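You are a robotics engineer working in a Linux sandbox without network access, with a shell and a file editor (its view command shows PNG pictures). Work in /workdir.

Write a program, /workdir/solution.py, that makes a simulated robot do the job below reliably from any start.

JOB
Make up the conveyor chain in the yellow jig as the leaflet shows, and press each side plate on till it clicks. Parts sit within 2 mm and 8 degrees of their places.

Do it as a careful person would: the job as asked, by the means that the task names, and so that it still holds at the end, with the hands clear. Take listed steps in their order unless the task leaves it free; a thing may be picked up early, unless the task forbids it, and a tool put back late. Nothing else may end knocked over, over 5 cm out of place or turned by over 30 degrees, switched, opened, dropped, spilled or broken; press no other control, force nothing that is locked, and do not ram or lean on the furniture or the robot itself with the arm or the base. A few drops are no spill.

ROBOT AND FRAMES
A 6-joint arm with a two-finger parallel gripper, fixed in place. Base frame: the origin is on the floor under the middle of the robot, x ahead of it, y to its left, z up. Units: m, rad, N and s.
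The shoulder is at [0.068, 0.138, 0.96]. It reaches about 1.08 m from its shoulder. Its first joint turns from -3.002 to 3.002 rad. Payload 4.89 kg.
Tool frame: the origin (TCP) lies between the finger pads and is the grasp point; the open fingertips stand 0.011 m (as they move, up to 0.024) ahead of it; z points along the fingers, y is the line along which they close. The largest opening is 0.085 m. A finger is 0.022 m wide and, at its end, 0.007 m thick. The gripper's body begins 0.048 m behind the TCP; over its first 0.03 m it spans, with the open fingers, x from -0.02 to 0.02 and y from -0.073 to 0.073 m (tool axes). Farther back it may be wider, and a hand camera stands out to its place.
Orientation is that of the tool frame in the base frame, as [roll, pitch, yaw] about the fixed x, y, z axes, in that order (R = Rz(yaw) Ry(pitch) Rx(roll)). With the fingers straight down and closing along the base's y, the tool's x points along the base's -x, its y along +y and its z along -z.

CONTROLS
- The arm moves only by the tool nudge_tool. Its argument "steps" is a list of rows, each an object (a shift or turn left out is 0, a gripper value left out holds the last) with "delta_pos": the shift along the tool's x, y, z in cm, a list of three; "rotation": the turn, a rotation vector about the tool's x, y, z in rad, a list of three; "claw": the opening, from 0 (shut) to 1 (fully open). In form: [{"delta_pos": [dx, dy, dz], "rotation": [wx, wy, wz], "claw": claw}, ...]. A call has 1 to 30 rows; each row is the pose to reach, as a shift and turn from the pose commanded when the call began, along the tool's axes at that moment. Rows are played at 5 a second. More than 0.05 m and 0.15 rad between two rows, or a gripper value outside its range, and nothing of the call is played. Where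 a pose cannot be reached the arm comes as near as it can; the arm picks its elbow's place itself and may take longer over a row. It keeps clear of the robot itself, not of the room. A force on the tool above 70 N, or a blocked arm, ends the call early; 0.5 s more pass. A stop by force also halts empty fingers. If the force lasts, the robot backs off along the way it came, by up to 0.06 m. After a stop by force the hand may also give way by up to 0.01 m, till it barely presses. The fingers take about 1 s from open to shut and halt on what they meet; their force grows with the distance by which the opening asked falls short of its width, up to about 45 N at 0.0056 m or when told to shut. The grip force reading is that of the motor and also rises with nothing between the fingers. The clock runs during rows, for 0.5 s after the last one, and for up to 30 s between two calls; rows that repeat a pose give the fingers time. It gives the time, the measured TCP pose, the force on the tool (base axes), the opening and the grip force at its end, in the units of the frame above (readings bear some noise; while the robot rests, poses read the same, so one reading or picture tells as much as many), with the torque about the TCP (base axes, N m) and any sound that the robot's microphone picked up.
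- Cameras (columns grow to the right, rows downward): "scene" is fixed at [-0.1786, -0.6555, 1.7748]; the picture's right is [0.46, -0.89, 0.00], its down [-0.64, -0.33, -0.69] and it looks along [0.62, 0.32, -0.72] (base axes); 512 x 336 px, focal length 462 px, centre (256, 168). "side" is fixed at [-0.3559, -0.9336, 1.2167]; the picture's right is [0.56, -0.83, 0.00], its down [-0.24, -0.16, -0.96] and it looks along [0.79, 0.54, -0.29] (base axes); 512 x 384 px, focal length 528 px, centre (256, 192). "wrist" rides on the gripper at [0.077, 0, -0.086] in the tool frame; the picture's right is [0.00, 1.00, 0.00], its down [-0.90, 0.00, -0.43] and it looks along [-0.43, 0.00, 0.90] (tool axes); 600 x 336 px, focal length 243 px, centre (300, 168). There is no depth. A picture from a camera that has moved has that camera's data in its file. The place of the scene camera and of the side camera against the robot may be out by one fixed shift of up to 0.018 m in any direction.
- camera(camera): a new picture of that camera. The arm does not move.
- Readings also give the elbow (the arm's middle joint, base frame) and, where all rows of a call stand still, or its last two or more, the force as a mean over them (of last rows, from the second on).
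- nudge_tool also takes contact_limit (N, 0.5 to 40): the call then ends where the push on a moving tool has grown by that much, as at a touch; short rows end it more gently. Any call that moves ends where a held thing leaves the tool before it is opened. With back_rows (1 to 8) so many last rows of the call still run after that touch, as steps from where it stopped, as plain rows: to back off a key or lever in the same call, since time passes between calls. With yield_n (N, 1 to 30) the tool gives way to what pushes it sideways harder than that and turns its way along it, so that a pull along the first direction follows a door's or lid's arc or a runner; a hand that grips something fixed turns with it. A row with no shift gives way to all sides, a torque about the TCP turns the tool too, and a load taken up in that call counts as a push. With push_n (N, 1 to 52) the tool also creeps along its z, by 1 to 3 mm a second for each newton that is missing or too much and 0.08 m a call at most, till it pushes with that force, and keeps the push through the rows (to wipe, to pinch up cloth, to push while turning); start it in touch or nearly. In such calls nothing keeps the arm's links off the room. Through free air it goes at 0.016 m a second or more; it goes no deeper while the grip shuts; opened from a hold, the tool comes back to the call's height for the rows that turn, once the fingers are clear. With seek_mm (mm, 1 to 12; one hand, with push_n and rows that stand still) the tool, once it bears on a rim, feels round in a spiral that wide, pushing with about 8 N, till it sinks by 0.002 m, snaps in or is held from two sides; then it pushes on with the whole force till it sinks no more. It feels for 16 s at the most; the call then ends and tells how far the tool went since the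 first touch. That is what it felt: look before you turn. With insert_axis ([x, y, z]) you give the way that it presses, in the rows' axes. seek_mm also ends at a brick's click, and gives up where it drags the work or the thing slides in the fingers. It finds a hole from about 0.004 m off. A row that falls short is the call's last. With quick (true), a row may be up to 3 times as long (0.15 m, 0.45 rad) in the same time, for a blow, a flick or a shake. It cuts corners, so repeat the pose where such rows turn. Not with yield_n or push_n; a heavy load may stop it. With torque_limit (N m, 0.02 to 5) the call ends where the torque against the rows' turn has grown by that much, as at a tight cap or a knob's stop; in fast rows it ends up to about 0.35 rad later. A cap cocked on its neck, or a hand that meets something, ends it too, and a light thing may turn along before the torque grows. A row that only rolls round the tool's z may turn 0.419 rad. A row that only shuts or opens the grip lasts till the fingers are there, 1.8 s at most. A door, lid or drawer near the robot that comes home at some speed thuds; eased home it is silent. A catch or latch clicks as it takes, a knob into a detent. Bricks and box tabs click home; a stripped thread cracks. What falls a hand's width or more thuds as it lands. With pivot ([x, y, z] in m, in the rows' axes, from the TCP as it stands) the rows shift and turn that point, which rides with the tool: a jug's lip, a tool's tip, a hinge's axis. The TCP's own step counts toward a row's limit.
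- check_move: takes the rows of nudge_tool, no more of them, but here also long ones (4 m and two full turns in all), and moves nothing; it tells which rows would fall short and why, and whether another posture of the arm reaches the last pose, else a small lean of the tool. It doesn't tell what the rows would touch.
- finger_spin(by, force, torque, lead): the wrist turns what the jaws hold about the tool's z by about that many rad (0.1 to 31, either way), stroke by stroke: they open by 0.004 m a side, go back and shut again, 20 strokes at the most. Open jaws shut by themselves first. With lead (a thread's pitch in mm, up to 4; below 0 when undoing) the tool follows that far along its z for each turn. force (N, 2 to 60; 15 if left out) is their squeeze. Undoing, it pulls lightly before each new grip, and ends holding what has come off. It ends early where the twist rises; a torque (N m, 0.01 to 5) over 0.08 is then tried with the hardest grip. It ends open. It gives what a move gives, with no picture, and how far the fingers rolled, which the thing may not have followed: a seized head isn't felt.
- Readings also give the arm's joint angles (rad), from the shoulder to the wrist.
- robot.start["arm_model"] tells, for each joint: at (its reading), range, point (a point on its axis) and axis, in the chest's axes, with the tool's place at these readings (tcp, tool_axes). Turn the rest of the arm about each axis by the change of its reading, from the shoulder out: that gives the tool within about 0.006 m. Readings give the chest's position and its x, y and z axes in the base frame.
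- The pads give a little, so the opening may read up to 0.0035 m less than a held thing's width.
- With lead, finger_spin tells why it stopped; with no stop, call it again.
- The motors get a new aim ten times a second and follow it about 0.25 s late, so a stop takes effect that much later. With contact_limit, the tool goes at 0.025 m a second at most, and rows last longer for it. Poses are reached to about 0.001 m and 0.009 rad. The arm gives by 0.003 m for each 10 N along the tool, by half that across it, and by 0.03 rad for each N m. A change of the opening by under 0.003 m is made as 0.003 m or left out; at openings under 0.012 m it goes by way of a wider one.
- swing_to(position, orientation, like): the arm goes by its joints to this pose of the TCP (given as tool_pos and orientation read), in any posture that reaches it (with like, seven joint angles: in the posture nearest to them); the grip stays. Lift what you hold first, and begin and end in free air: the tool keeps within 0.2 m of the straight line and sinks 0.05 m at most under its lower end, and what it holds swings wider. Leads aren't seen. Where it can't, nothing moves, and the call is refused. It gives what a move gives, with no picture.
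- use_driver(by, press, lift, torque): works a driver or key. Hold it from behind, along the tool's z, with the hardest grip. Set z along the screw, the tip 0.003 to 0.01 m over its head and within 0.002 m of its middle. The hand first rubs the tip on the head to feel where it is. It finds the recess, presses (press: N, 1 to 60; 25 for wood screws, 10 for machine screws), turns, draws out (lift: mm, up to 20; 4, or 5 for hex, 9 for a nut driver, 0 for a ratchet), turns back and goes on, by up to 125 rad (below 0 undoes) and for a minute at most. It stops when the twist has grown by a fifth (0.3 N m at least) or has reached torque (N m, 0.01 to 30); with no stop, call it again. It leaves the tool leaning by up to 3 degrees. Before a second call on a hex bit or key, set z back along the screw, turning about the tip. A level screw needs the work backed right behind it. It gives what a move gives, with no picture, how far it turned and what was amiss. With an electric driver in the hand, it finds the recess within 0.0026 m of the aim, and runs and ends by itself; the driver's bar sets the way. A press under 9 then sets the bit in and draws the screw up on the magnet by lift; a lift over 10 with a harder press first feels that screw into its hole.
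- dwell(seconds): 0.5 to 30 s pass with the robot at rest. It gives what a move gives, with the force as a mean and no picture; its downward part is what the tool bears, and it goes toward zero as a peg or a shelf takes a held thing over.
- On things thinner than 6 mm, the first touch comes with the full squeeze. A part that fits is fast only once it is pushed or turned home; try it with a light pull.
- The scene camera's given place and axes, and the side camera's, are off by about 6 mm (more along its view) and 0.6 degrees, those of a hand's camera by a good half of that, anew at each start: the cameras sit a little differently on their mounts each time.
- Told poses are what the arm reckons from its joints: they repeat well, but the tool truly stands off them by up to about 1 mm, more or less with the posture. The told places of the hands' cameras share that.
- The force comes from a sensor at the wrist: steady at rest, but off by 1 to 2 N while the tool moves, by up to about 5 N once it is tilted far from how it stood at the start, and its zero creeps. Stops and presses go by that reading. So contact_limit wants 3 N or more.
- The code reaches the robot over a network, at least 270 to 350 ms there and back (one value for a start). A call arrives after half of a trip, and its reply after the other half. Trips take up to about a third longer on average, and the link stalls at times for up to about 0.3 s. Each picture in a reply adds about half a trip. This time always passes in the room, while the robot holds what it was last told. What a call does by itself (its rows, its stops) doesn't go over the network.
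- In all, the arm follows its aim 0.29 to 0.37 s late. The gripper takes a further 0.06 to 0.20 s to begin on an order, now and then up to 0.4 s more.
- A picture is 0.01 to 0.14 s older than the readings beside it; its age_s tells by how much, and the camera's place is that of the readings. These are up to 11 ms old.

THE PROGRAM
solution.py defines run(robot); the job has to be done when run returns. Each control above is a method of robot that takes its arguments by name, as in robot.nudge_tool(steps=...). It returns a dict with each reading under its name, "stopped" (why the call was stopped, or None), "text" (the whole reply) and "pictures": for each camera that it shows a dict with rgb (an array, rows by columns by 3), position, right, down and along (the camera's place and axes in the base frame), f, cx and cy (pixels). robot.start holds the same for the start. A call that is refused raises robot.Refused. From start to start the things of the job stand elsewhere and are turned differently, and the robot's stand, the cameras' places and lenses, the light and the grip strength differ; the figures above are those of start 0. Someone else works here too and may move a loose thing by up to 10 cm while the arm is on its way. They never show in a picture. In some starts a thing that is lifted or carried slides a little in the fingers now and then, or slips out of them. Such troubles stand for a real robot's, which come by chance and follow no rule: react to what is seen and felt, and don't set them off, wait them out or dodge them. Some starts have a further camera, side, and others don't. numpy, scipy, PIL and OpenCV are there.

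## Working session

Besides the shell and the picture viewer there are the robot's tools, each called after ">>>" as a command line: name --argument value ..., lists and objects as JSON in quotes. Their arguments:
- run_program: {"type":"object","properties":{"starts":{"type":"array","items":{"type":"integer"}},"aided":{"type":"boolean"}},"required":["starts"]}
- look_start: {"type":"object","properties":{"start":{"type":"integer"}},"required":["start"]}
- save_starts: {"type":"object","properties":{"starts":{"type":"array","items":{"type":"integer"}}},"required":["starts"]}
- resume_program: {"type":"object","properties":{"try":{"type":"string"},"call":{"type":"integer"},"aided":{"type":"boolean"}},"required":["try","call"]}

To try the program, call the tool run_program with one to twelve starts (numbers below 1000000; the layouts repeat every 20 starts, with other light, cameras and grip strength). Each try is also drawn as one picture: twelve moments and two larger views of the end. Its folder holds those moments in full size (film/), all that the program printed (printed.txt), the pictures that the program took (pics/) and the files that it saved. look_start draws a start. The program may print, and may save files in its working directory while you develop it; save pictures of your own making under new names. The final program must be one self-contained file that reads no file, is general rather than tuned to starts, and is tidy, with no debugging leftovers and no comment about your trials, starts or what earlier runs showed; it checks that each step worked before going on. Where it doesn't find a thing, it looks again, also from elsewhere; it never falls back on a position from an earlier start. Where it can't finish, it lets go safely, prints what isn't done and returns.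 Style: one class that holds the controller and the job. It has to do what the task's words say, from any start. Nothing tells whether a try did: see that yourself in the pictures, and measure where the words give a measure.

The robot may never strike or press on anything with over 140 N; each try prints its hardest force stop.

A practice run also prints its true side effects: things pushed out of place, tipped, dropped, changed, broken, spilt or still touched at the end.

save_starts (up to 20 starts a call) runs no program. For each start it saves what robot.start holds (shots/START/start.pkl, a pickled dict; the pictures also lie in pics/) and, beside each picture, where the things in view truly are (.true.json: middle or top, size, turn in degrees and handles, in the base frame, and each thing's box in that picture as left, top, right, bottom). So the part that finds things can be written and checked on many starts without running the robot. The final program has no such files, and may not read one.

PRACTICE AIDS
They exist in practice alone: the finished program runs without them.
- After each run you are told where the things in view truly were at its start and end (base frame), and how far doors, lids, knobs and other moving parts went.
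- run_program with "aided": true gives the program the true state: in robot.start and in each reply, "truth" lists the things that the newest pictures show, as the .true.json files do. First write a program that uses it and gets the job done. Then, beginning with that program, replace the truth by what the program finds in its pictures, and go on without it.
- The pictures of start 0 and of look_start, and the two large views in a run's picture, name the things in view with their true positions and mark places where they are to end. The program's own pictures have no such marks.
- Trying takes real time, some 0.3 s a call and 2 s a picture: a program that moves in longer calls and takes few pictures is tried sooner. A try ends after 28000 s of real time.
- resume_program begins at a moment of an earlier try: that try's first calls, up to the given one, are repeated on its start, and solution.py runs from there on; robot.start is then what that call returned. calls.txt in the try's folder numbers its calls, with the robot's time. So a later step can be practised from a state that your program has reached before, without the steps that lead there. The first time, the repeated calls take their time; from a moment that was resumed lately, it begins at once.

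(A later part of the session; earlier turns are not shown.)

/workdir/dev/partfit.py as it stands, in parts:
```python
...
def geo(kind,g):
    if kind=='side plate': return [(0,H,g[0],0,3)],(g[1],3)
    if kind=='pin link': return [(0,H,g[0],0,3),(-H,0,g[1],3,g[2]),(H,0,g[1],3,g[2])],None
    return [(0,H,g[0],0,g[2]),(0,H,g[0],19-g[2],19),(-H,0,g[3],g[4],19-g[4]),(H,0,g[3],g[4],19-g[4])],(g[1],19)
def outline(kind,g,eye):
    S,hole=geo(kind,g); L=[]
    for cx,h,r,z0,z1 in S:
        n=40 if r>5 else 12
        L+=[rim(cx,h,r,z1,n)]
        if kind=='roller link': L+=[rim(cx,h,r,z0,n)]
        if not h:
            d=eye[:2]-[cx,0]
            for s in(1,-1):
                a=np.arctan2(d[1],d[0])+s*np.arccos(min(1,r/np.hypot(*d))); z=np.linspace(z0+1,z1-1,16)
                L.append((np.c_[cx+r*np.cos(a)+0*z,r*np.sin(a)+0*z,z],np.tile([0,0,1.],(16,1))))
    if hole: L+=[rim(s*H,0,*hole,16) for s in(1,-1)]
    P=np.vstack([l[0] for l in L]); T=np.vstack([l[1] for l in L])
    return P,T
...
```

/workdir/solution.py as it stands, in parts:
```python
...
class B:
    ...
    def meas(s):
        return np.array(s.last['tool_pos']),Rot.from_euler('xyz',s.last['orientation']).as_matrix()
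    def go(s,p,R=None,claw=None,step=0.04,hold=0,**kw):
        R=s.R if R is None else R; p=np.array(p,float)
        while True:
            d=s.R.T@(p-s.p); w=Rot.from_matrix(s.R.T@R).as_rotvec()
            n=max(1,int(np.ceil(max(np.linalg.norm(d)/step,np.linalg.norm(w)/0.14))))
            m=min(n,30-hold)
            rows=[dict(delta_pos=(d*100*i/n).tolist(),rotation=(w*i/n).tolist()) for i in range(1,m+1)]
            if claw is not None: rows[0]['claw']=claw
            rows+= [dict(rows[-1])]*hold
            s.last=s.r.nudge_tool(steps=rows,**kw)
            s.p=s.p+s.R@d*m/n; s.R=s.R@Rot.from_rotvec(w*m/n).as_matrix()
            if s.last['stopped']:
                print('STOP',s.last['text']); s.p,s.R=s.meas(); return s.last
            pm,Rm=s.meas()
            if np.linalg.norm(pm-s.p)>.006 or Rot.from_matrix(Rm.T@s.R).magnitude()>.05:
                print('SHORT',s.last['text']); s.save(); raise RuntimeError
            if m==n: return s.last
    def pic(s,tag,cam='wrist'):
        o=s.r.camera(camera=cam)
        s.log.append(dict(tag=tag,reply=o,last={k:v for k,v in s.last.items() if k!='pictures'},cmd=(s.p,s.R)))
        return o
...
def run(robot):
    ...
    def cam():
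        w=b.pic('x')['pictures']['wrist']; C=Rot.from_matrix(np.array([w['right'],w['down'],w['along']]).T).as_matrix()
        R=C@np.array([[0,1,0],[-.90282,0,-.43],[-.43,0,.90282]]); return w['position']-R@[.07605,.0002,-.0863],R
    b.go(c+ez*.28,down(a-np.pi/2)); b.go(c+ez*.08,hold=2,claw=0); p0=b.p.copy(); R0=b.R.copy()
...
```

```bash
cd /workdir; cat runs/006_start4/dbg.txt | sed 's/  */ /g; s/\[ *-\?0\. -\?0\. -\?0\. *\]//'
```

```text
0  [0.15 0.45 0.6 ] [0. 0. 0.] [-0.1 -0.1 -0.1]
x [0.3 0. 0. ] [0.15 0.45 0.59]  [-0.1 -0.1 -0.1]
x [0.6 0. 0. ] [0.15 0.45 0.59]  [-0.1 -0.1 -0.1]
x [0.9 0. 0. ] [ 1.12 -0.26 0.59]  [-0.1 0.1 -0.1]
x [1.2 0. 0. ] [ 1.05 -0.33 0.49]  [-0.1 0.1 -0.1]
x [1.5 0. 0. ] [ 1.05 -0.19 0.49]  [-0.1 0.1 -0.1]
x [1.8 0. 0. ] [1.41 0.73 0.39]  [-0.2 -0.2 0.1]
x [2.1 0. 0. ] [2.42 0.45 0.69]  [-0.1 -0.2 -0.1]
x [2.4 0. 0. ] [2.41 0.45 0.69]  [-0.2 -0.2 -0.1]
x [2.1 0. 0. ] [2.41 0.45 0.69]  [-0.1 -0.2 -0.1]
x [1.8 0. 0. ] [2.34 0.38 0.69]  [-0.1 -0.2 -0.1]
x [1.5 0. 0. ] [1.69 0.87 0.69]  [-0.2 0. -0.1]
x [1.2 0. 0. ] [1.69 0.87 0.69]  [-0.1 0. -0.1]
x [0.9 0. 0. ] [1.2 0.08 0.68]  [-0.3 -0.2 0.2]
x [0.6 0. 0. ] [1.2 0.09 0.68]  [-0.2 -0.2 0.2]
y [0.6 0.3 0. ] [0.26 0.29 0.58]  [-0.3 0.1 0.1]
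y [0.6 0.6 0. ] [0.62 1.23 0.6 ]  [-0.1 0.1 -0. ]
y [0.6 0.9 0. ] [0.62 1.24 0.7 ]  [-0. 0.1 0. ]
y [0.6 1.2 0. ] [0.62 1.24 0.7 ]  [-0. 0.1 0. ]
y [0.6 1.5 0. ] [0.61 1.24 0.7 ]  [-0. 0.1 0.1]
y [0.6 1.8 0. ] [ 1.02 2.26 -0.44]  [-0.5 -0.2 -0.3]
y [0.6 2.1 0. ] [ 1.02 2.26 -0.44]  [-0.5 -0.2 -0.3]
y [0.6 2.4 0. ] [ 1.02 2.26 -0.44]  [-0.5 -0.2 -0.3]
y [0.6 2.1 0. ] [ 1.02 2.25 -0.44]  [-0.5 -0.2 -0.3]
y [0.6 1.8 0. ] [ 1.02 2.25 -0.44]  [-0.5 -0.2 -0.3]
y [0.6 1.5 0. ] [ 1.02 2.26 -0.44]  [-0.5 -0.2 -0.3]
y [0.6 1.2 0. ] [ 0.48 1.07 -0.32]  [-0.3 -0. 0. ]
y [0.6 0.9 0. ] [ 0.48 1.07 -0.32]  [-0.3 -0. 0. ]
y [0.6 0.6 0. ] [ 0.48 1.07 -0.32]  [-0.3 -0. 0. ]
z [0.6 0.6 0.3] [0.61 1.23 0.69]  [-0.1 0. 0.2]
z [0.6 0.6 0.6] [0.61 1.23 0.69]  [-0.1 0. 0.1]
z [0.6 0.6 0.9] [0.61 1.23 0.69]  [-0.1 0. 0.2]
z [0.6 0.6 1.2] [0.8 1.22 1.79]  [-0.2 -0.3 -0.1]
z [0.6 0.6 1.5] [0.8 1.22 1.79]  [-0.2 -0.3 -0.1]
z [0.6 0.6 1.8] [0.8 1.22 1.79]  [-0.2 -0.3 -0.1]
z [0.6 0.6 2.1] [0.8 1.22 1.79]  [-0.2 -0.3 -0.1]
z [0.6 0.6 2.4] [0.53 1.32 2.81]  [0.1 0.2 0.1]
z [0.6 0.6 2.1] [0.53 1.32 2.81]  [0.2 0.2 0.1]
z [0.6 0.6 1.8] [0.56 1.29 1.59]  [-0.2 0.2 -0.3]
z [0.6 0.6 1.5] [0.56 1.29 1.59]  [-0.2 0.2 -0.3]
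z [0.6 0.6 1.2] [0.56 1.29 1.59]  [-0.2 0.2 -0.3]
z [0.6 0.6 0.9] [0.69 1.16 0.7 ]  [-0. 0. 0.]
z [0.6 0.6 0.6] [0.69 1.16 0.7 ]  [-0.1 0. -0. ]
rz [0.6 0.6 0.6] [0.69 1.16 0.8 ] [-0. -0. -3.] 
rz [0.6 0.6 0.6] [0.71 1.51 0.9 ] [-0. -0. -6.] [-0.1 0.1 -8.7]
rz [0.6 0.6 0.6] [0.71 1.51 0.9 ] [-0. -0. -9.] [-0.1 0. -8.6]
rz [0.6 0.6 0.6] [0.71 1.51 0.9 ] [ -0. -0. -12.] [-0.1 0.1 -8.6]
rz [0.6 0.6 0.6] [0.53 1.19 0.77] [ -0. -0. -15.] [ -0.4 -0.1 -17.2]
rz [0.6 0.6 0.6] [0.53 1.19 0.77] [ -0. -0. -18.] [ -0.4 -0.1 -17.2]
rz [0.6 0.6 0.6] [0.53 1.19 0.77] [ -0. -0. -15.] [ -0.3 -0.1 -17.2]
rz [0.6 0.6 0.6] [0.68 1.58 0.69] [ -0. -0. -12.] [-0.1 -0.1 -9. ]
rz [0.6 0.6 0.6] [0.68 1.58 0.69] [-0. -0. -9.] [-0.1 -0.1 -9. ]
rz [0.6 0.6 0.6] [0.68 1.58 0.69] [-0. -0. -6.] [-0.1 -0.1 -9. ]
rz [0.6 0.6 0.6] [0.55 1.3 0.79] [-0. -0. -3.] [-0.1 0. 0. ]
rz [0.6 0.6 0.6] [0.55 1.3 0.79]  [-0.1 0.1 -0. ]
touch [ -0.21 22.27 -38. ] [ -0.13 22.26 -38.14] [ 0. -0.59 0.19] [-0.6 0.4 0.2]
touch [ -0.07 21.99 -38.3 ] [ -0.18 22.2 -38.13] [ 0. -0.59 0.19] [-0.4 0.2 0.2]
touch [ -0.35 22.27 -38.1 ] [ -0.32 22.06 -38.13] [ 0. -0.59 0.19] [-0.4 0.2 0.2]
```

```bash
cd /workdir; cat > dev/core1.py <<'E'
from types import SimpleNamespace

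import cv2
import numpy as np
from scipy.ndimage import gaussian_filter1d
from scipy.spatial.transform import Rotation

PIN, ROLLER, PLATE = "pin link", "roller link", "side plate"
PITCH = 38.1
HALF = PITCH / 2
SOLIDS = {
    PIN: [(0, HALF, 9, 0, 3), (-HALF, 0, 2.85, 3, 30), (HALF, 0, 2.85, 3, 30)],
    ROLLER: [(0, HALF, 9, 16.7, 19), (0, HALF, 9, 0, 2.3), (-HALF, 0, 10.8, 3, 16), (HALF, 0, 10.8, 3, 16)],
    PLATE: [(0, HALF, 9, 0, 3)],
}
HOLE_RADIUS = 3.2
POCKET = (57.1, 19.0)
JIG_TOP = (316.3, 66.3)
JIG_HEIGHT = 18.0


def frame(xyz=(0, 0, 0), turn=(0, 0, 0)):
    pose = np.eye(4)
    pose[:3, :3] = Rotation.from_rotvec(turn).as_matrix()
    pose[:3, 3] = xyz
    return pose

def rotvec(pose):
    return Rotation.from_matrix(pose[:3, :3]).as_rotvec()

def carry(pose, points):
    return np.asarray(points) @ pose[:3, :3].T + pose[:3, 3]

inv = np.linalg.inv
norm = np.linalg.norm
FLIP = frame(turn=(np.pi, 0, 0))

def heading(pose):
    return np.arctan2(pose[1, 0], pose[0, 0])

def wrap(angle):
    return (angle + np.pi) % (2 * np.pi) - np.pi

def raised(pose, by):
    return frame((0, 0, by)) @ pose

def tip_reach(opening):
    return np.sqrt(57.5 ** 2 - (opening / 2 - 5.5) ** 2) - 33.3

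def project(view, points):
    q = carry(inv(view.eye), points)
    return q[..., :2] / np.maximum(q[..., 2:], 1.0) * view.f + view.centre

def sample(image, pixels):
    pixels = np.asarray(pixels, np.float32)
    return cv2.remap(image, pixels, None, cv2.INTER_LINEAR, borderMode=cv2.BORDER_REPLICATE)

def rim(cx, half, radius, z):
    n = 36 if radius > 5 else 16
    a = (np.arange(n) + 0.5) * 2 * np.pi / n
    out = np.c_[np.cos(a), np.sin(a), np.zeros(n)]
    x = np.sign(out[:, 0]) * half
    if half:
        out = np.r_[out, np.repeat([[0, 1, 0], [0, -1, 0]], 18, axis=0)]
        x = np.r_[x, np.tile(np.linspace(-half, half, 18), 2)]
    return out * radius + np.outer(x + cx, (1, 0, 0)) + (0, 0, z), np.cross((0, 0, 1), out)

def hidden(kind, points, eye):
    ray = eye - points
    ray /= norm(ray, axis=1, keepdims=True)
    x, y, z = (points[:, None] + ray[:, None] * np.arange(0.7, 50, 1.2)[:, None]).T
    hit = np.zeros(len(points), bool)
    for cx, half, radius, low, high in SOLIDS[kind]:
        hit |= ((np.maximum(abs(x - cx) - half, 0) ** 2 + y * y < (radius - 0.03) ** 2) & (z > low) & (z < high)).any(0)
    return hit

def outline(kind, eye):
    lines = []
    for cx, half, radius, low, high in SOLIDS[kind]:
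        lines.append(rim(cx, half, radius, high))
        if not half:
            bearing = np.arctan2(eye[1], eye[0] - cx)
            spread = np.arccos(min(1, radius / np.hypot(eye[0] - cx, eye[1])))
            z = np.arange(low + 1, high, 2.0)
            for a in (bearing - spread, bearing + spread):
                lines.append((np.outer(z, (0, 0, 1)) + (cx + radius * np.cos(a), radius * np.sin(a), 0), np.tile((0, 0, 1), (len(z), 1))))
    if kind != PIN:
        lines += [rim(x, 0, HOLE_RADIUS, SOLIDS[kind][0][4]) for x in (-HALF, HALF)]
    points, tangents = (np.vstack(part) for part in zip(*lines))
    seen = ~hidden(kind, points, eye)
    return points[seen], tangents[seen]

def jig_outline(eye):
    points, tangents = [], []
    for cx, size in [(-2 * PITCH, POCKET), (0, POCKET), (2 * PITCH, POCKET), (0, JIG_TOP)]:
        for out in np.array([[1, 0, 0], [0, 1, 0], [-1, 0, 0], [0, -1, 0]]):
            along = np.cross((0, 0, 1), out)
            middle = (cx, 0, 0) + out * abs(out[:2] @ size) / 2
            reach = abs(along[:2] @ size) / 2 - 4
            if size is POCKET or (middle - eye) @ out > 0.6 * eye[2]:
                steps = np.linspace(-reach, reach, 4 + int(reach / 4))
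                points += [middle + s * along for s in steps]
                tangents += [along if size is POCKET else -along] * len(steps)
    return np.array(points), np.array(tangents)

def find_edges(view, image, points, tangents, span):
    at = project(view, points)
    t = project(view, points + 0.1 * tangents) - at
    normal = np.c_[-t[:, 1], t[:, 0]] / (norm(t, axis=1, keepdims=True) + 1e-12)
    steps = np.arange(-span - 2, span + 2.01, 0.25)
    profile = sample(image, at[:, None] + normal[:, None] * steps[:, None])
    slope = 4 * gaussian_filter1d(profile, 2.5, axis=1, order=1)[:, 8:-8]
    if slope.ndim == 3:
        slope = norm(slope, axis=2)
    steps = steps[9:-9]
    a, b, c = slope[:, :-2], slope[:, 1:-1], slope[:, 2:]
    merit = np.where((b > a) & (b >= c) & (b > 3), np.sqrt(abs(b)) * np.exp(-0.7 * (steps / span) ** 2), 0)
    pick = np.arange(len(at)), merit.argmax(1)
    shift = steps[pick[1]] + 0.125 * np.clip((a - c)[pick] / ((a - 2 * b + c)[pick] - 1e-9), -2, 2)
    clear = sample(view.clear, at[None])[0] > 0.99
    found = (merit[pick] > 0) & clear
    return at + normal * shift[:, None], normal, np.where(found, b[pick], 0), clear

def solve(misfit, weight, prior, scale):
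    """misfit(x)->residuals ; prior(x)->whitened"""
    x = np.zeros(len(prior(None)))
    r0, p0 = misfit(x), prior(x)
    probes = np.eye(len(x)) * 1e-4
    jac = np.array([misfit(e) - r0 for e in probes]).T / 1e-4
    pull = np.array([prior(e) - p0 for e in probes]).T / 1e-4
    for _ in range(5):
        w = weight / (1 + ((r0 + jac @ x) / scale) ** 2)
        x = -np.linalg.solve(jac.T @ (jac * w[:, None]) + pull.T @ pull, jac.T @ (w * r0) + pull.T @ p0)
    return x, r0 + jac @ x

def fit_part(kind, pose, views, slack, spans=(6, 4, 3, 2, 1.5, 1.5), anchor=None):
    anchor = inv(pose if anchor is None else anchor)
    for span in spans:
        marks = []
        for view in views:
            points, tangents = outline(kind, (inv(pose) @ view.eye)[:3, 3])
            marks.append((view, points) + find_edges(view, view.tone, carry(pose, points), tangents @ pose[:3, :3].T, span))
        def misfit(x):
            moved = pose @ frame(x[:3], x[3:])
            return np.concatenate([((project(v, carry(moved, p)) - e) * n).sum(1) for v, p, e, n, _, _ in marks])
        def prior(x):
            if x is None: return np.zeros(6)
            off = anchor @ pose @ frame(x[:3], x[3:])
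            return np.r_[off[:3, 3], rotvec(off)] / slack
        strength = np.concatenate([m[4] for m in marks]); clear = np.concatenate([m[5] for m in marks])
        weight = np.minimum(strength / 10, 1)
        x, rest = solve(misfit, weight, prior, max(0.4, span / 4))
        pose = pose @ frame(x[:3], x[3:])
    return pose, (weight * np.exp(-rest ** 2)).sum() / max(clear.sum(), 1)


class ChainJob:
    def __init__(self, robot):
        self.robot = robot
        self.state = robot.start
        self.aim = self.tool()
        self.lens_shift = np.eye(4)
        self.mounts = []

    def tool(self):
        return frame(np.multiply(self.state["tool_pos"], 1000), Rotation.from_euler("xyz", self.state["orientation"]).as_rotvec())

    def play(self, poses, opening=None, **options):
        rows = []
        for pose in poses:
            step = inv(self.aim) @ pose
            rows.append({"delta_pos": (step[:3, 3] / 10).tolist(), "rotation": rotvec(step).tolist()})
        if opening is not None:
            rows[0]["claw"] = opening / 85
        self.state = self.robot.nudge_tool(steps=rows, **options)
        self.aim = poses[-1]
        lag = inv(self.aim) @ self.tool()
        arrived = not self.state["stopped"] and norm(lag[:3, 3]) < 3 and norm(rotvec(lag)) < 0.03
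        if not arrived or "push_n" in options:
            self.aim = self.tool()
        return arrived

    def move(self, goal, pace=35.0, opening=None, **options):
        start = self.aim
        mid = np.arctan2(*(start + goal)[1::-1, 3]) + np.pi
        swing = wrap(heading(goal) - mid) - wrap(heading(start) - mid)
        lean = rotvec(inv(frame(turn=(0, 0, swing)) @ start) @ goal)
        shift = (goal - start)[:3, 3]
        count = int(max(norm(shift) / pace, (abs(swing) + norm(lean)) / 0.14)) + 1
        path = []
        for s in np.arange(1, count + 1) / count:
            pose = frame(turn=(0, 0, swing * s)) @ start @ frame(turn=lean * s)
            pose[:3, 3] = start[:3, 3] + shift * s
            path.append(pose)
        return all(self.play(path[i:i + 30], opening, **options) for i in range(0, count, 30))

    def grip(self, opening):
        self.play([self.aim], opening)
        return self.state["opening"] * 1000

    def look(self):
        reply = self.robot.camera(camera="wrist"); self.truth = reply.get('truth')
        shot = reply["pictures"]["wrist"]
        axes = np.array([shot["right"], shot["down"], shot["along"]]).T
        told = frame(np.multiply(shot["position"], 1000), Rotation.from_matrix(axes).as_rotvec())
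        self.mounts.append(inv(self.tool()) @ told)
        mean = np.mean(self.mounts, axis=0)
        rgb = shot["rgb"].astype(np.float32)
        view = SimpleNamespace(told=told, eye=told @ self.lens_shift, tool=told @ inv(frame(mean[:3, 3], rotvec(mean))), f=shot["f"], centre=np.array([shot["cx"], shot["cy"]]) - 0.5,
                               rgb=rgb, tone=np.sqrt(128 * rgb), opening=self.state["opening"] * 1000)
        view.clear = self.clear_of_hand(view)
        return view

    def clear_of_hand(self, view):
        clear = np.zeros(view.rgb.shape[:2], np.float32)
        clear[4:-16, 4:-4] = 1
        half = view.opening / 2
        tip = tip_reach(view.opening)
        for side in (-1, 1):
            for width, near, far, low, high in [(12, -0.3, 9, -40, 1), (12, 3, 20, -45, -13), (20, -4, 45, -62, -36)]:
                corners = [(x, side * (half + y), tip + z) for x in (-width, width) for y in (near, far) for z in (low, high)]
                cv2.fillConvexPoly(clear, cv2.convexHull(project(view, carry(view.tool, corners)).round().astype(np.int32)), 0)
        return clear

    def over_jig(self, x, y, z, turn=0.0, lean=0.0):
        return self.jig @ frame((x, y, z), (0, 0, turn - np.pi / 2)) @ FLIP @ frame(turn=(0, lean, 0))

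    def calibrate(self):
        views = []
        for x, z, turn, lean in [(0, 85, 0, 0.4), (-60, 55, 1.57, 0), (60, 55, 1.57, 0), (76, 55, 0, 0), (0, 65, 0, -0.3), (-76, 55, 0, 0), (-60, 55, -1.57, 0), (60, 55, -1.57, 0)]:
            self.move(self.over_jig(x, 0, z, turn, lean))
            views.append(self.look())
        for span in (14, 10, 6, 4, 3, 2, 2):
            marks = []
            for view in views:
                view.eye = view.told @ self.lens_shift
                points, tangents = jig_outline((inv(self.jig) @ view.eye)[:3, 3])
                marks.append((view, points) + find_edges(view, view.rgb[..., 0] - view.rgb[..., 2], carry(self.jig, points), tangents @ self.jig[:3, :3].T, span))
            def moved(x):
                return self.lens_shift @ frame(x[:3], x[3:6]), self.jig @ frame(x[6:9], (0, 0, x[9]))
            def misfit(x):
                shift, jig = moved(x)
                for view in views: view.eye = view.told @ shift
                return np.concatenate([((project(v, carry(jig, p)) - e) * n).sum(1) for v, p, e, n, _, _ in marks])
            weight = np.concatenate([m[4] > 8 for m in marks])
            x, rest = solve(misfit, weight, lambda x: np.zeros(10) if x is None else x / [5, 5, 5, .01, .01, .01, 20, 20, 20, .1], max(0.3, span / 6))
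            self.lens_shift, self.jig = moved(x)
        return np.median(abs(rest[weight]))
E
cat > dev/exp1.py <<'E'

import pickle
LOG=open('dbg.txt','w'); np.set_printoptions(precision=2,suppress=True,linewidth=200)
def log(*a): print(*a,file=LOG,flush=True)
def six(T): return np.r_[T[:3,3],np.degrees(rotvec(T))]
def run(robot):
    J=ChainJob(robot); T=robot.start['truth']; DATA=[]
    def look(tag):
        v=J.look(); DATA.append(dict(tag=tag,eye=v.eye,tool=v.tool,rgb=v.rgb.astype(np.uint8),opening=v.opening,truth=J.truth,jig=J.jig)); return v
    def extra(): return [l for l in J.state['text'].split('\n')[12:] if not l.startswith('stops so')],J.state['contact_force'],J.state['opening']
    tp=lambda t:frame(np.r_[t['centre'][:2],t['foot_top_z'][0]]*1000,(0,0,np.radians(t['yaw'])))
    J.jig=raised(tp([t for t in T if t['name']=='chain jig'][0]),18)
    J.move(J.over_jig(0,0,220))
    log('cal',J.calibrate(),six(J.lens_shift),six(J.jig))
    def facing(T):
        return min((T,T@frame(turn=(0,0,np.pi))),key=lambda P:abs(wrap(heading(P)-np.arctan2(P[1,3],P[0,3])-np.pi)))
    try:
      for kind,xs,zt,ze,w,tipz,rot in((PIN,(-2,0,2),-3,0,44,10,np.pi/2),(ROLLER,(-3,-1,1,3),0,28,18,1.5,0),(PLATE,(-2,0,2),19,28,18,-1.5,0)):
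        for k,t in zip(xs,[t for t in T if t['name']==kind]):
            P=tp(t); G=frame((0,0,tipz+tip_reach(w)),(0,0,rot))@FLIP
            J.move(facing(P@frame((0,0,90),(0,0,rot+np.pi/2))@FLIP),opening=85); v1=look('v1')
            t=min((t for t in J.truth if t['name']==kind),key=lambda t:norm(tp(t)[:3,3]-P[:3,3])); P=tp(t)
            J.move(raised(facing(P@G),35)); v2=look('v2')
            Q,q=fit_part(kind,P,[v1,v2],[5,5,5,.2,.2,.2]); log(kind,k,'fit',six(inv(P)@Q),q)
            Q,q=fit_part(kind,P,[v1,v2],[5,5,5,1e-4,1e-4,.2]); log('   flat',six(inv(P)@Q),q)
            g=facing(Q@G); J.move(raised(g,25),opening=w+14); J.move(g,pace=5,contact_limit=5); log('   down',*extra())
            v0=look('pre'); Q0,q=fit_part(kind,Q,[v0],[3,3,3,1e-4,1e-4,.2],(3,2,1.5,1.5)); log('   pre',six(inv(Q)@Q0),q)
            log('   grip',J.grip(0),J.state['gripper_force'],J.state['contact_force']); held=inv(v0.tool)@Q
            J.move(raised(g,60),pace=15); log('   lift',*extra()); v=look('lift')
            for sl in([3,3,3,.1,.1,.1],[3,3,.01,1e-4,1e-4,.1]):
                H,q=fit_part(kind,v.tool@held,[v],sl,(4,3,2,1.5,1.5)); log('   held',six(inv(v.tool@held)@H),q)
            held=inv(v.tool)@H
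            goal=min((J.jig@frame((k*PITCH,0,zt),(0,0,a)) for a in(0,np.pi)),key=lambda D:abs(wrap(heading(D@inv(held))-np.arctan2(D[1,3],D[0,3])-np.pi)))
            J.move(raised(goal,50-zt)@inv(held),pace=25); log('   carry',*extra()); J.move(raised(goal,ze-zt+4)@inv(held),pace=10)
            for i in range(3):
                v=look('hover'); H,q=fit_part(kind,v.tool@held,[v],[3,3,.01,1e-4,1e-4,.1],(3,2,1.5,1.5)); e=six(inv(goal)@H); log('   hover',six(inv(v.tool@held)@H),q,'err',e)
                if norm(e[:2])<.5 or i==2: break
                J.move(frame(-goal[:3,:2]@e[:2])@J.aim)
            z=lambda:(inv(goal)@J.tool()@held)[:3,3]
            J.move(raised(J.aim,-e[2]-2),pace=3,contact_limit=8); log('   insert',z(),*extra())
            if z()[2]>1.2:
                look('stuck'); J.play([J.aim]*3,push_n=12,seek_mm=2); log('   seek',z(),*extra())
            look('in'); J.grip(w+10); J.move(raised(J.aim,45),pace=10); look('after')
            log('   truth',[(six(inv(J.jig)@tp(t)),t['tilt']) for t in J.truth if t['name']==kind and norm(tp(t)[:2,3]-goal[:2,3])<30])
            if kind==PLATE:
                p=facing(goal@frame((0,0,24+12))@FLIP); J.move(raised(p,10),opening=0); J.grip(0)
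                z=lambda:(inv(goal)@J.tool())[2,3]-27
                J.move(raised(p,-12),pace=4,contact_limit=5); log('   touch',z(),*extra())
                for f in(15,30,50):
                    J.play([J.aim]*8,push_n=f); log('   press',f,z(),*extra())
                J.move(raised(p,30),pace=10); look('pressed')
                log('   truth',[(six(inv(J.jig)@tp(t)),t['tilt']) for t in J.truth if t['name']==kind and norm(tp(t)[:2,3]-goal[:2,3])<30])
            J.move(raised(J.aim,20))
    finally: pickle.dump(DATA,open('data.pkl','wb'))
E
cat dev/core1.py dev/exp1.py > solution.py
```

```text
(no output)
```

>>> run_program --starts '[3]' --aided true

```text
start 3: the program ran to its end; ended at 491 s after 257 calls; force stops 0; side effects: none; picture: runs/007_start3/film.png
truly, at the start (base frame, m): chain jig middle [0.474, 0.587, 0.757], turned -45.0 degrees; pin link middle [0.22, 0.686, 0.775], turned -38.0 degrees; pin link middle [0.273, 0.753, 0.775], turned -38.0 degrees; pin link middle [0.326, 0.819, 0.775], turned -38.0 degrees; roller link middle [0.31, 0.545, 0.75], turned 41.0 degrees; roller link middle [0.226, 0.847, 0.762], turned -38.0 degrees; roller link middle [0.382, 0.433, 0.75], turned -94.0 degrees; roller link middle [0.72, 0.322, 0.762], turned -44.0 degrees; side plate middle [0.561, 0.295, 0.766], turned -44.0 degrees; side plate middle [0.62, 0.356, 0.766], turned -44.0 degrees; side plate middle [0.679, 0.417, 0.766], turned -44.0 degrees; parts board middle [0.652, 0.324, 0.752], turned -44.0 degrees
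truly, at the end (base frame, m): chain jig middle [0.474, 0.587, 0.757], turned -45.0 degrees; pin link middle [0.42, 0.64, 0.77], turned -45.0 degrees; pin link middle [0.474, 0.587, 0.77], turned -45.0 degrees; pin link middle [0.528, 0.533, 0.77], turned -45.0 degrees; roller link middle [0.393, 0.668, 0.768], turned 135.0 degrees; roller link middle [0.447, 0.614, 0.768], turned -43.0 degrees; roller link middle [0.501, 0.56, 0.768], turned -44.0 degrees; roller link middle [0.555, 0.506, 0.768], turned -46.0 degrees; side plate middle [0.42, 0.64, 0.779], turned 135.0 degrees; side plate middle [0.474, 0.587, 0.779], turned 135.0 degrees; side plate middle [0.528, 0.533, 0.779], turned 135.0 degrees; parts board middle [0.653, 0.325, 0.752], turned -44.0 degrees; chain leaflet middle [0.693, 0.804, 0.873], turned -40.0 degrees; parts board middle [0.238, 0.781, 0.75], turned -38.0 degrees
```

```bash
cd /workdir; cat runs/007_start3/dbg.txt | sed 's/  */ /g; s/the force on the tool changed by as much as was asked; the commanded pose now lies on the row.s line, as far along as the tool got/TOUCH/; s/\(\.[0-9][0-9]\)[0-9]\{4,\}/\1/g'
```

```text
cal 0.16 [ 2.2 -0.69 -2.16 0.23 0.07 0.2 ] [472.92 586.86 757.2 0. 0. -44.94]
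pin link -2 fit [-0.21 -0.44 -0.63 -0.22 -0.19 -0.58] 0.80
 flat [-0.26 -0.41 -0.64 -0. -0. -0.53] 0.80
 down [] [-0.2, 0.4, -0.1] 0.0585
 pre [ 0.03 -0.13 0.12 0. 0. 0.48] 0.76
 grip 44.1 40.6 [0.1, 0.1, 2.2]
 lift [] [-0.3, 0.2, -1.2] 0.0441
 held [-0.19 0.21 -0.27 0.96 0.32 0.15] 0.86
 held [-0.1 -0.09 -0. 0. 0. 0. ] 0.84
 carry [] [0.1, 0.1, -0.6] 0.0441
 hover [-0.19 -0.14 0. 0. 0. -0.1 ] 0.63 err [-0.12 0.49 7.42 -0.1 0.1 -0.05]
 hover [-0.15 -0.12 0. 0. 0. 0.17] 0.62 err [ 0.37 0.11 7.35 -0.07 0.09 0.23]
 insert [0.48 0.37 0.08] [] [-1.2, -1.3, 6.0] 0.0441
 truth [(array([-74.99, 1.65, -2.2 , 0. , 0. , -0.06]), 0)]
pin link 0 fit [-0.32 -0.7 -1.03 0.38 -0.13 -0.33] 0.81
 flat [-0.33 -0.75 -0.97 0. -0. -0.37] 0.81
 down [] [-0.4, -0.3, -0.3] 0.0585
 pre [ 0.21 -0.37 0.81 0. -0. 0.13] 0.72
 grip 44.1 39.8 [-0.4, -0.4, -0.4]
 lift [] [-0.4, 0.2, -0.6] 0.0441
 held [ 0.21 0.02 0.12 0.86 -0.05 0.19] 0.83
 held [ 0.23 -0.07 -0. 0. 0. 0.24] 0.80
 carry [] [-0.5, 0.1, -0.5] 0.0441
 hover [-0.04 0.48 0. 0. 0. 0.66] 0.49 err [ 0.15 0.73 6.8 -0.02 -0.06 0.61]
 hover [-0.01 0.47 0. 0. 0. 0.55] 0.51 err [ 0.19 0.72 6.9 -0.02 -0.06 0.5 ]
 hover [0.02 0.43 0. 0. 0. 0.84] 0.50 err [-0.26 -0.23 6.89 -0.02 -0.08 0.8 ]
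 insert [ 0.19 -0.5 -0.34] ["stopped in row 3: TOUCH"] [0.1, 0.6, -0.2] 0.0441
 truth [(array([-0.04, 0.16, -2.2 , 0. , 0. , -0.06]), 0)]
pin link 2 fit [-0.5 -0.28 -0.45 -0.44 -0.16 -0.51] 0.76
 flat [-0.53 -0.23 -0.47 -0. -0. -0.38] 0.75
 down [] [-0.4, -0.1, -0.2] 0.0585
 pre [-0.17 -0.19 -0.03 0. 0. 0.25] 0.72
 grip 44.1 40.5 [0.0, -0.5, 2.9]
 lift [] [-0.2, -0.1, -1.0] 0.0441
 held [-0.65 -0.26 -0.19 0.56 0.3 0.61] 0.80
 held [-0.56 -0.48 -0. 0. 0. 0.43] 0.77
 carry [] [0.0, 0.3, -0.8] 0.0441
 hover [0.04 0.25 0. 0. 0. 1.39] 0.54 err [-0.19 -0.31 6.57 -0.12 0.19 1.56]
 insert [-0.46 -0.43 0.35] [] [-1.2, -0.3, 3.3] 0.0441
 truth [(array([76.33, 0.08, -2.2 , 0. , 0. , -0.06]), 0)]
roller link -3 fit [-0.27 -0.09 -0.87 -0.98 -0.11 0.08] 0.73
 flat [-0.32 0.2 -0.81 -0. 0. 0.01] 0.73
 down [] [-0.4, 0.0, -0.3] 0.0316
 pre [-0.55 -0.01 0.46 -0. -0. -0.08] 0.64
 grip 17.5 41.2 [-0.6, -0.4, 0.4]
 lift [] [-0.8, -0.7, -1.6] 0.0175
 held [ 0.17 0.02 -0.52 0.46 -1.3 -0.33] 0.70
 held [-0.54 -0.13 0. 0. -0. -0.32] 0.66
 carry [] [-0.3, -0.3, -1.9] 0.0175
 hover [ 0.45 0.1 0. 0. -0. 0.78] 0.60 err [ 0.48 0.34 31.58 -0.17 -0.35 0.56]
 hover [ 0.33 0.11 0. 0. -0. 0.9 ] 0.59 err [ 0.3 0.15 32.28 -0.17 -0.35 0.7 ]
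 insert [-0.46 0. 0.51] [] [-0.6, -1.1, 3.3] 0.0175
 truth [(array([-113.88, 0.98, 0.8 , 0. , 0. , 179.94]), 0)]
roller link -1 fit [ 0.55 -0.33 -0.15 0.44 -1.29 -0.84] 0.70
 flat [ 0.44 -0.4 -0.33 0. -0. -0.51] 0.69
 down [] [-0.1, 0.3, 0.0] 0.032
 pre [-1.64 0.22 -1.8 -0. -0. 0.24] 0.66
 grip 17.5 40.4 [-0.3, -0.7, 0.2]
 lift [] [-0.1, 0.1, -1.9] 0.0175
 held [-0.11 -1.28 -0.41 -0.87 -1.11 0.65] 0.70
 held [-0.42 -1.06 -0. -0. -0. 0.6 ] 0.58
 carry [] [-0.2, 0.1, -1.6] 0.0175
 hover [-0. -0.11 -0. 0. -0. -0.07] 0.51 err [-0. -0.42 32.36 -0.12 -0.09 0.18]
 insert [-0.13 -0.61 0.68] [] [-1.1, -1.1, 4.4] 0.0175
 truth [(array([-38.22, 0.2 , 0.8 , 0. , 0. , -0.06]), 0)]
roller link 1 fit [-0.22 -0.4 -0.77 1.06 -0.03 -0.14] 0.74
 flat [-0.17 -0.69 -0.67 0. -0. -0.24] 0.74
 down [] [-0.3, -0.4, 0.2] 0.0324
 pre [ 0.77 0.1 0.83 -0. 0. -0.07] 0.68
 grip 17.9 40.7 [0.3, -0.1, 0.2]
 lift [] [-0.6, -0.2, -1.7] 0.0179
 held [-0.25 -1.22 -0.25 0.66 1.34 -0.23] 0.72
 held [ 0.24 -1.3 0. 0. 0. -0.39] 0.64
 carry [] [-0.3, -0.1, -1.2] 0.0179
 hover [ 0.19 -0.08 0. 0. 0. 0.52] 0.59 err [-0.23 -0.17 31.38 0.42 0.27 0.12]
 insert [-0.35 0.28 0.24] [] [-0.9, -0.3, 2.5] 0.0179
 truth [(array([37.44, 0.82, 0.8 , 0. , 0. , -0.06]), 0)]
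roller link 3 fit [-0.47 -0.02 -1.58 2.38 -1.02 -0.4 ] 0.70
 flat [-0.94 -0.72 -1.15 0. -0. -0.25] 0.68
 down [] [-0.5, -0.2, 0.0] 0.0324
 pre [-0.44 0.1 0.61 -0. -0. -0.06] 0.67
 grip 17.9 40.8 [-0.3, -1.0, 1.5]
 lift [] [-0.3, -0.1, -1.5] 0.0179
 held [ 0.28 -0.33 -0.89 -0.27 -1.09 -0.19] 0.72
 held [-0.58 -0.25 0. -0. -0. -0.15] 0.68
 carry [] [-0.1, -0.4, -1.2] 0.0179
 hover [-0.01 -0.17 0. 0. -0. -0.67] 0.74 err [-0.6 -0.29 31.15 0.26 0.22 -0.63]
 hover [ 0.01 -0.17 0. 0. -0. -0.63] 0.75 err [-0.57 -0.29 31.25 0.26 0.22 -0.6 ]
 hover [ 0.01 -0.15 0. 0. -0. -0.59] 0.75 err [ 0.35 0.54 31.05 0.27 0.22 -0.54]
 insert [-0.39 0.37 14.47] ["stopped in row 9: TOUCH"] [-3.2, 0.4, -1.2] 0.0179
 seek [-0.91 0.23 0.67] ['chest position: [-0.0001, 0.0, 0.9602]', 'chest axes: [[1.0, 0.0001, 0.0], [-0.0001, 1.0, 0.0], [0.0, 0.0, 1.0]]', 'stopped in row 3: it sank and bears again, or is held from two sides; the commanded pose is now the measured one'] [-0.2, -0.7, 1.2] 0.0179
 truth [(array([114.51, 0.04, 0.8 , 0. , 0. , -0.06]), 0)]
side plate -2 fit [-0.59 -0.24 -1.12 0.22 -0.39 -0.26] 0.92
 flat [-0.58 -0.25 -1.09 0. -0. -0.16] 0.92
 down [] [-0.5, -0.1, 0.1] 0.0324
 pre [-0.25 0.04 0.63 -0. -0. -0.06] 0.92
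 grip 17.9 40.5 [-0.3, -0.2, 0.0]
 lift [] [0.0, 0.0, -0.8] 0.0179
 held [ 0.02 0.03 0.3 0.38 -0.27 0.36] 0.75
 held [ 0.21 -0.05 0. 0. -0. 0.31] 0.72
 carry [] [-0.4, -0.4, -0.3] 0.0179
 hover [ 0.3 0.13 0. -0. -0. 0.26] 0.78 err [ 0.56 0.75 12.81 -0.18 -0.07 0.36]
 hover [ 0.32 0.15 0. -0. -0. 0.21] 0.79 err [-0.01 0.02 12.6 -0.2 -0.06 0.3 ]
 insert [-0.31 -0.89 1.82] [] [-1.9, -1.8, 6.6] 0.0179
 seek [-0.17 -1.53 1.42] ['chest position: [-0.0003, -0.0002, 0.9602]', 'chest axes: [[1.0, 0.0, 0.0002], [0.0, 1.0, 0.0002], [-0.0002, -0.0002, 1.0]]'] [-3.5, -2.2, 6.5] 0.0179
 truth [(array([-75.7 , 0.94, 21.8 , 0. , 0. , 179.94]), 0)]
 touch 2.40 ["stopped in row 6: TOUCH"] [0.1, 0.3, 0.9] 0.0
 press 15 1.90 ['chest axes: [[1.0, 0.0, 0.0002], [0.0, 1.0, 0.0003], [-0.0002, -0.0003, 1.0]]'] [-0.9, 0.4, 15.3] 0.0
 press 30 0.50 ['chest axes: [[1.0, 0.0, 0.0005], [0.0, 1.0, 0.0008], [-0.0005, -0.0008, 1.0]]', 'heard: snap'] [-3.2, -3.2, 31.4] 0.0
 press 50 0.40 ['chest axes: [[1.0, 0.0, 0.0008], [0.0, 1.0, 0.0012], [-0.0008, -0.0012, 1.0]]'] [-6.5, -9.5, 50.9] 0.0
 truth [(array([-75.7 , 0.94, 20.8 , 0. , 0. , 179.94]), 0)]
side plate 0 fit [-0.4 -0.11 -0.63 -0.65 -0.06 -0.14] 0.94
 flat [-0.4 -0.08 -0.64 -0. -0. -0.13] 0.94
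 down [] [-0.2, -0.2, -0.3] 0.032
 pre [-0.14 0.13 0.43 -0. -0. -0.19] 0.94
 grip 17.9 40.6 [0.0, -0.3, -0.2]
 lift [] [-0.5, 0.1, -0.4] 0.0179
 held [-0.43 -0.51 0.76 0.23 0.63 -0.36] 0.78
 held [ 0.1 -0.55 0. 0. 0. -0.27] 0.78
 carry [] [-0.1, 0.0, -0.4] 0.0179
 hover [ 0.41 0.05 -0. 0. 0. 0.12] 0.79 err [ 0.66 -0.52 13.78 0.13 -0.01 -0.15]
 hover [ 0.36 0.04 -0. 0. 0. 0.17] 0.80 err [ 0.13 0.4 13.89 0.12 -0.02 -0.08]
 insert [-0.25 0.08 2.26] ["stopped in row 6: TOUCH"] [0.0, 0.0, 0.7] 0.0179
 seek [-0.7 -0.7 2.16] ['chest position: [-0.0002, 0.0001, 0.9599]', 'chest axes: [[1.0, 0.0, 0.0002], [0.0, 1.0, 0.0001], [-0.0002, -0.0001, 1.0]]'] [-4.9, 1.0, 8.6] 0.0179
 truth [(array([ 1.38, 1.57, 21.8 , 0. , 0. , 178.94]), 0)]
 touch 2.50 ["stopped in row 6: TOUCH"] [-0.8, -0.2, 0.8] 0.0
 press 15 1.80 ['chest axes: [[1.0, 0.0, 0.0003], [0.0, 1.0, 0.0004], [-0.0003, -0.0004, 1.0]]'] [-2.6, -2.5, 16.9] 0.0
 press 30 0.60 ['chest axes: [[1.0, 0.0, 0.0006], [0.0, 1.0, 0.0007], [-0.0006, -0.0007, 1.0]]', 'heard: snap'] [-3.6, -3.8, 29.1] 0.0
 press 50 0.40 ['chest axes: [[1.0, 0.0, 0.001], [0.0, 1.0, 0.0012], [-0.001, -0.0012, 1.0]]'] [-7.7, -8.1, 49.6] 0.0
 truth [(array([ 0.67, 0.86, 20.8 , 0. , 0. , 179.94]), 0)]
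side plate 2 fit [-0.6 -0.57 -0.85 1.25 -0.22 -0.22] 0.93
 flat [-0.6 -0.63 -0.8 0. -0. -0.13] 0.93
 down [] [-0.5, 0.2, -0.2] 0.0324
 pre [-0.47 -0.15 0.46 -0. -0. -0.19] 0.88
 grip 17.9 40.6 [-0.2, 0.0, 0.3]
 lift [] [-0.5, 0.2, -0.6] 0.0179
 held [-0.31 0.07 0.23 -0.37 0.02 0.16] 0.78
 held [-0.12 0.07 0. 0. -0. 0.17] 0.78
 carry [] [-0.5, -0.2, -0.4] 0.0179
 hover [ 0.35 0.05 -0. -0. -0. 0.04] 0.81 err [ 0.94 -0.49 12.62 0.19 -0.08 -0.01]
 hover [ 0.38 -0.01 -0. -0. -0. 0.19] 0.82 err [ 0.08 0.36 12.73 0.18 -0.1 0.14]
 insert [-0.32 0.16 2.02] ["stopped in row 5: TOUCH"] [-0.2, 0.3, 1.2] 0.0179
 seek [-0.37 -0.47 1.63] ['chest position: [-0.0002, 0.0001, 0.96]', 'chest axes: [[1.0, 0.0, 0.0003], [0.0, 1.0, 0.0001], [-0.0003, -0.0001, 1.0]]'] [-5.3, 0.6, 8.5] 0.0179
 truth [(array([ 77.75, 1.49, 21.8 , 0. , 0. , 178.94]), 0)]
 touch 2.40 ["stopped in row 6: TOUCH"] [-1.0, -0.2, 0.9] 0.0
 press 15 2.00 ['chest axes: [[1.0, 0.0, 0.0003], [0.0, 1.0, 0.0003], [-0.0003, -0.0003, 1.0]]'] [-3.7, -0.3, 14.2] 0.0
 press 30 0.70 ['chest axes: [[1.0, 0.0, 0.0007], [0.0, 1.0, 0.0006], [-0.0007, -0.0006, 1.0]]', 'heard: snap'] [-7.8, -4.0, 31.6] 0.0
 press 50 0.50 ['chest axes: [[1.0, 0.0, 0.0011], [0.0, 1.0, 0.001], [-0.0011, -0.001, 1.0]]'] [-9.4, -6.8, 48.3] 0.0
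 truth [(array([ 77.04, 0.78, 20.8 , 0. , 0. , 179.94]), 0)]
```

View /workdir/runs/007_start3/film.png

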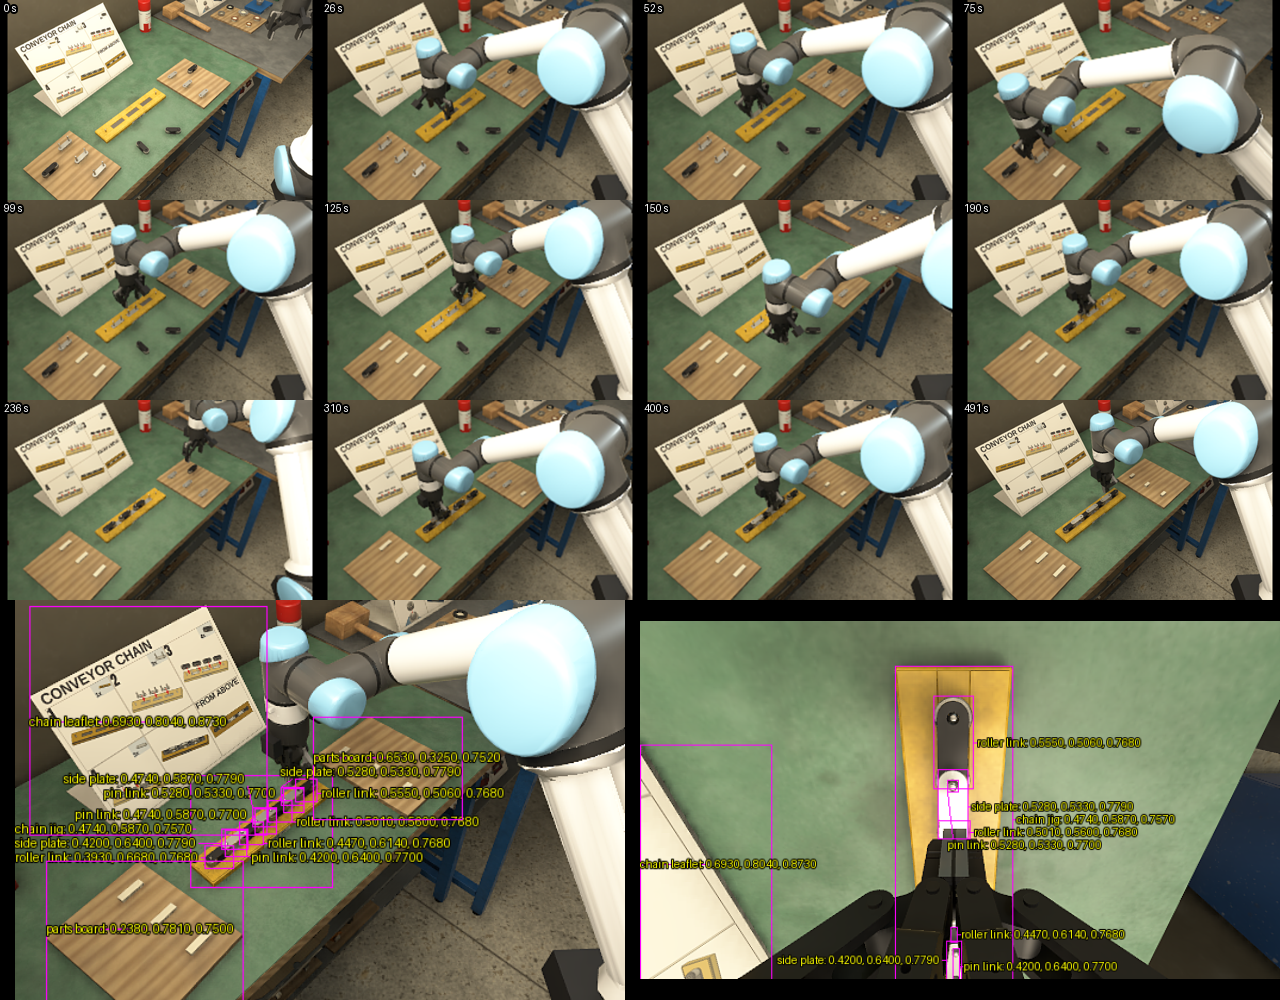

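```bash
cd /workdir; python - <<'E'
s=open('dev/exp1.py').read()
s=s.replace("""[l for l in J.state['text'].split('\\n')[12:] if not l.startswith('stops so')]""","""[l[:150] for l in J.state['text'].split('\\n')[10:] if not l.startswith(('stops so','chest','joints','elbow'))]""")
s=s.replace("""            for i in range(3):
                v=look('hover')""","""            if J.state['opening']*1000<w-5:
                J.grip(85); J.move(J.over_jig(0,30,200)); look('lost'); log('LOST',[(six(inv(J.jig)@tp(t)),t['tilt'],t['foot_top_z']) for t in J.truth if t['name']==kind]); return
            for i in range(3):
                v=look('hover')""")
s=s.replace("if z()[2]>1.2:","if z()[2]>(3.5 if kind==PLATE else 1.5):")
s=s.replace("""                    J.play([J.aim]*8,push_n=f); log('   press',f,z(),*extra())
""","""                    J.play([J.aim]*5,push_n=f); log('   press',f,z(),*extra())
                    if 'heard' in J.state['text']: log(J.state.get('heard'),list(J.state)); break
""")
s=s.replace("v=look('lift')","v=look('lift'); log('   tlift',[((inv(v.tool@held)@np.r_[np.array(t['centre'])*1000,1])[:3],t['tilt']) for t in J.truth if t['name']==kind and t['centre'][2]>.795])")
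s=s.replace("log('   hover',","log('   hover',[((inv(v.tool@held)@np.r_[np.array(t['centre'])*1000,1])[:3],t['tilt']) for t in J.truth if t['name']==kind and norm(tp(t)[:2,3]-goal[:2,3])<30],")
open('dev/exp1.py','w').write(s)
E
cat dev/core1.py dev/exp1.py > solution.py
```

```text
(no output)
```

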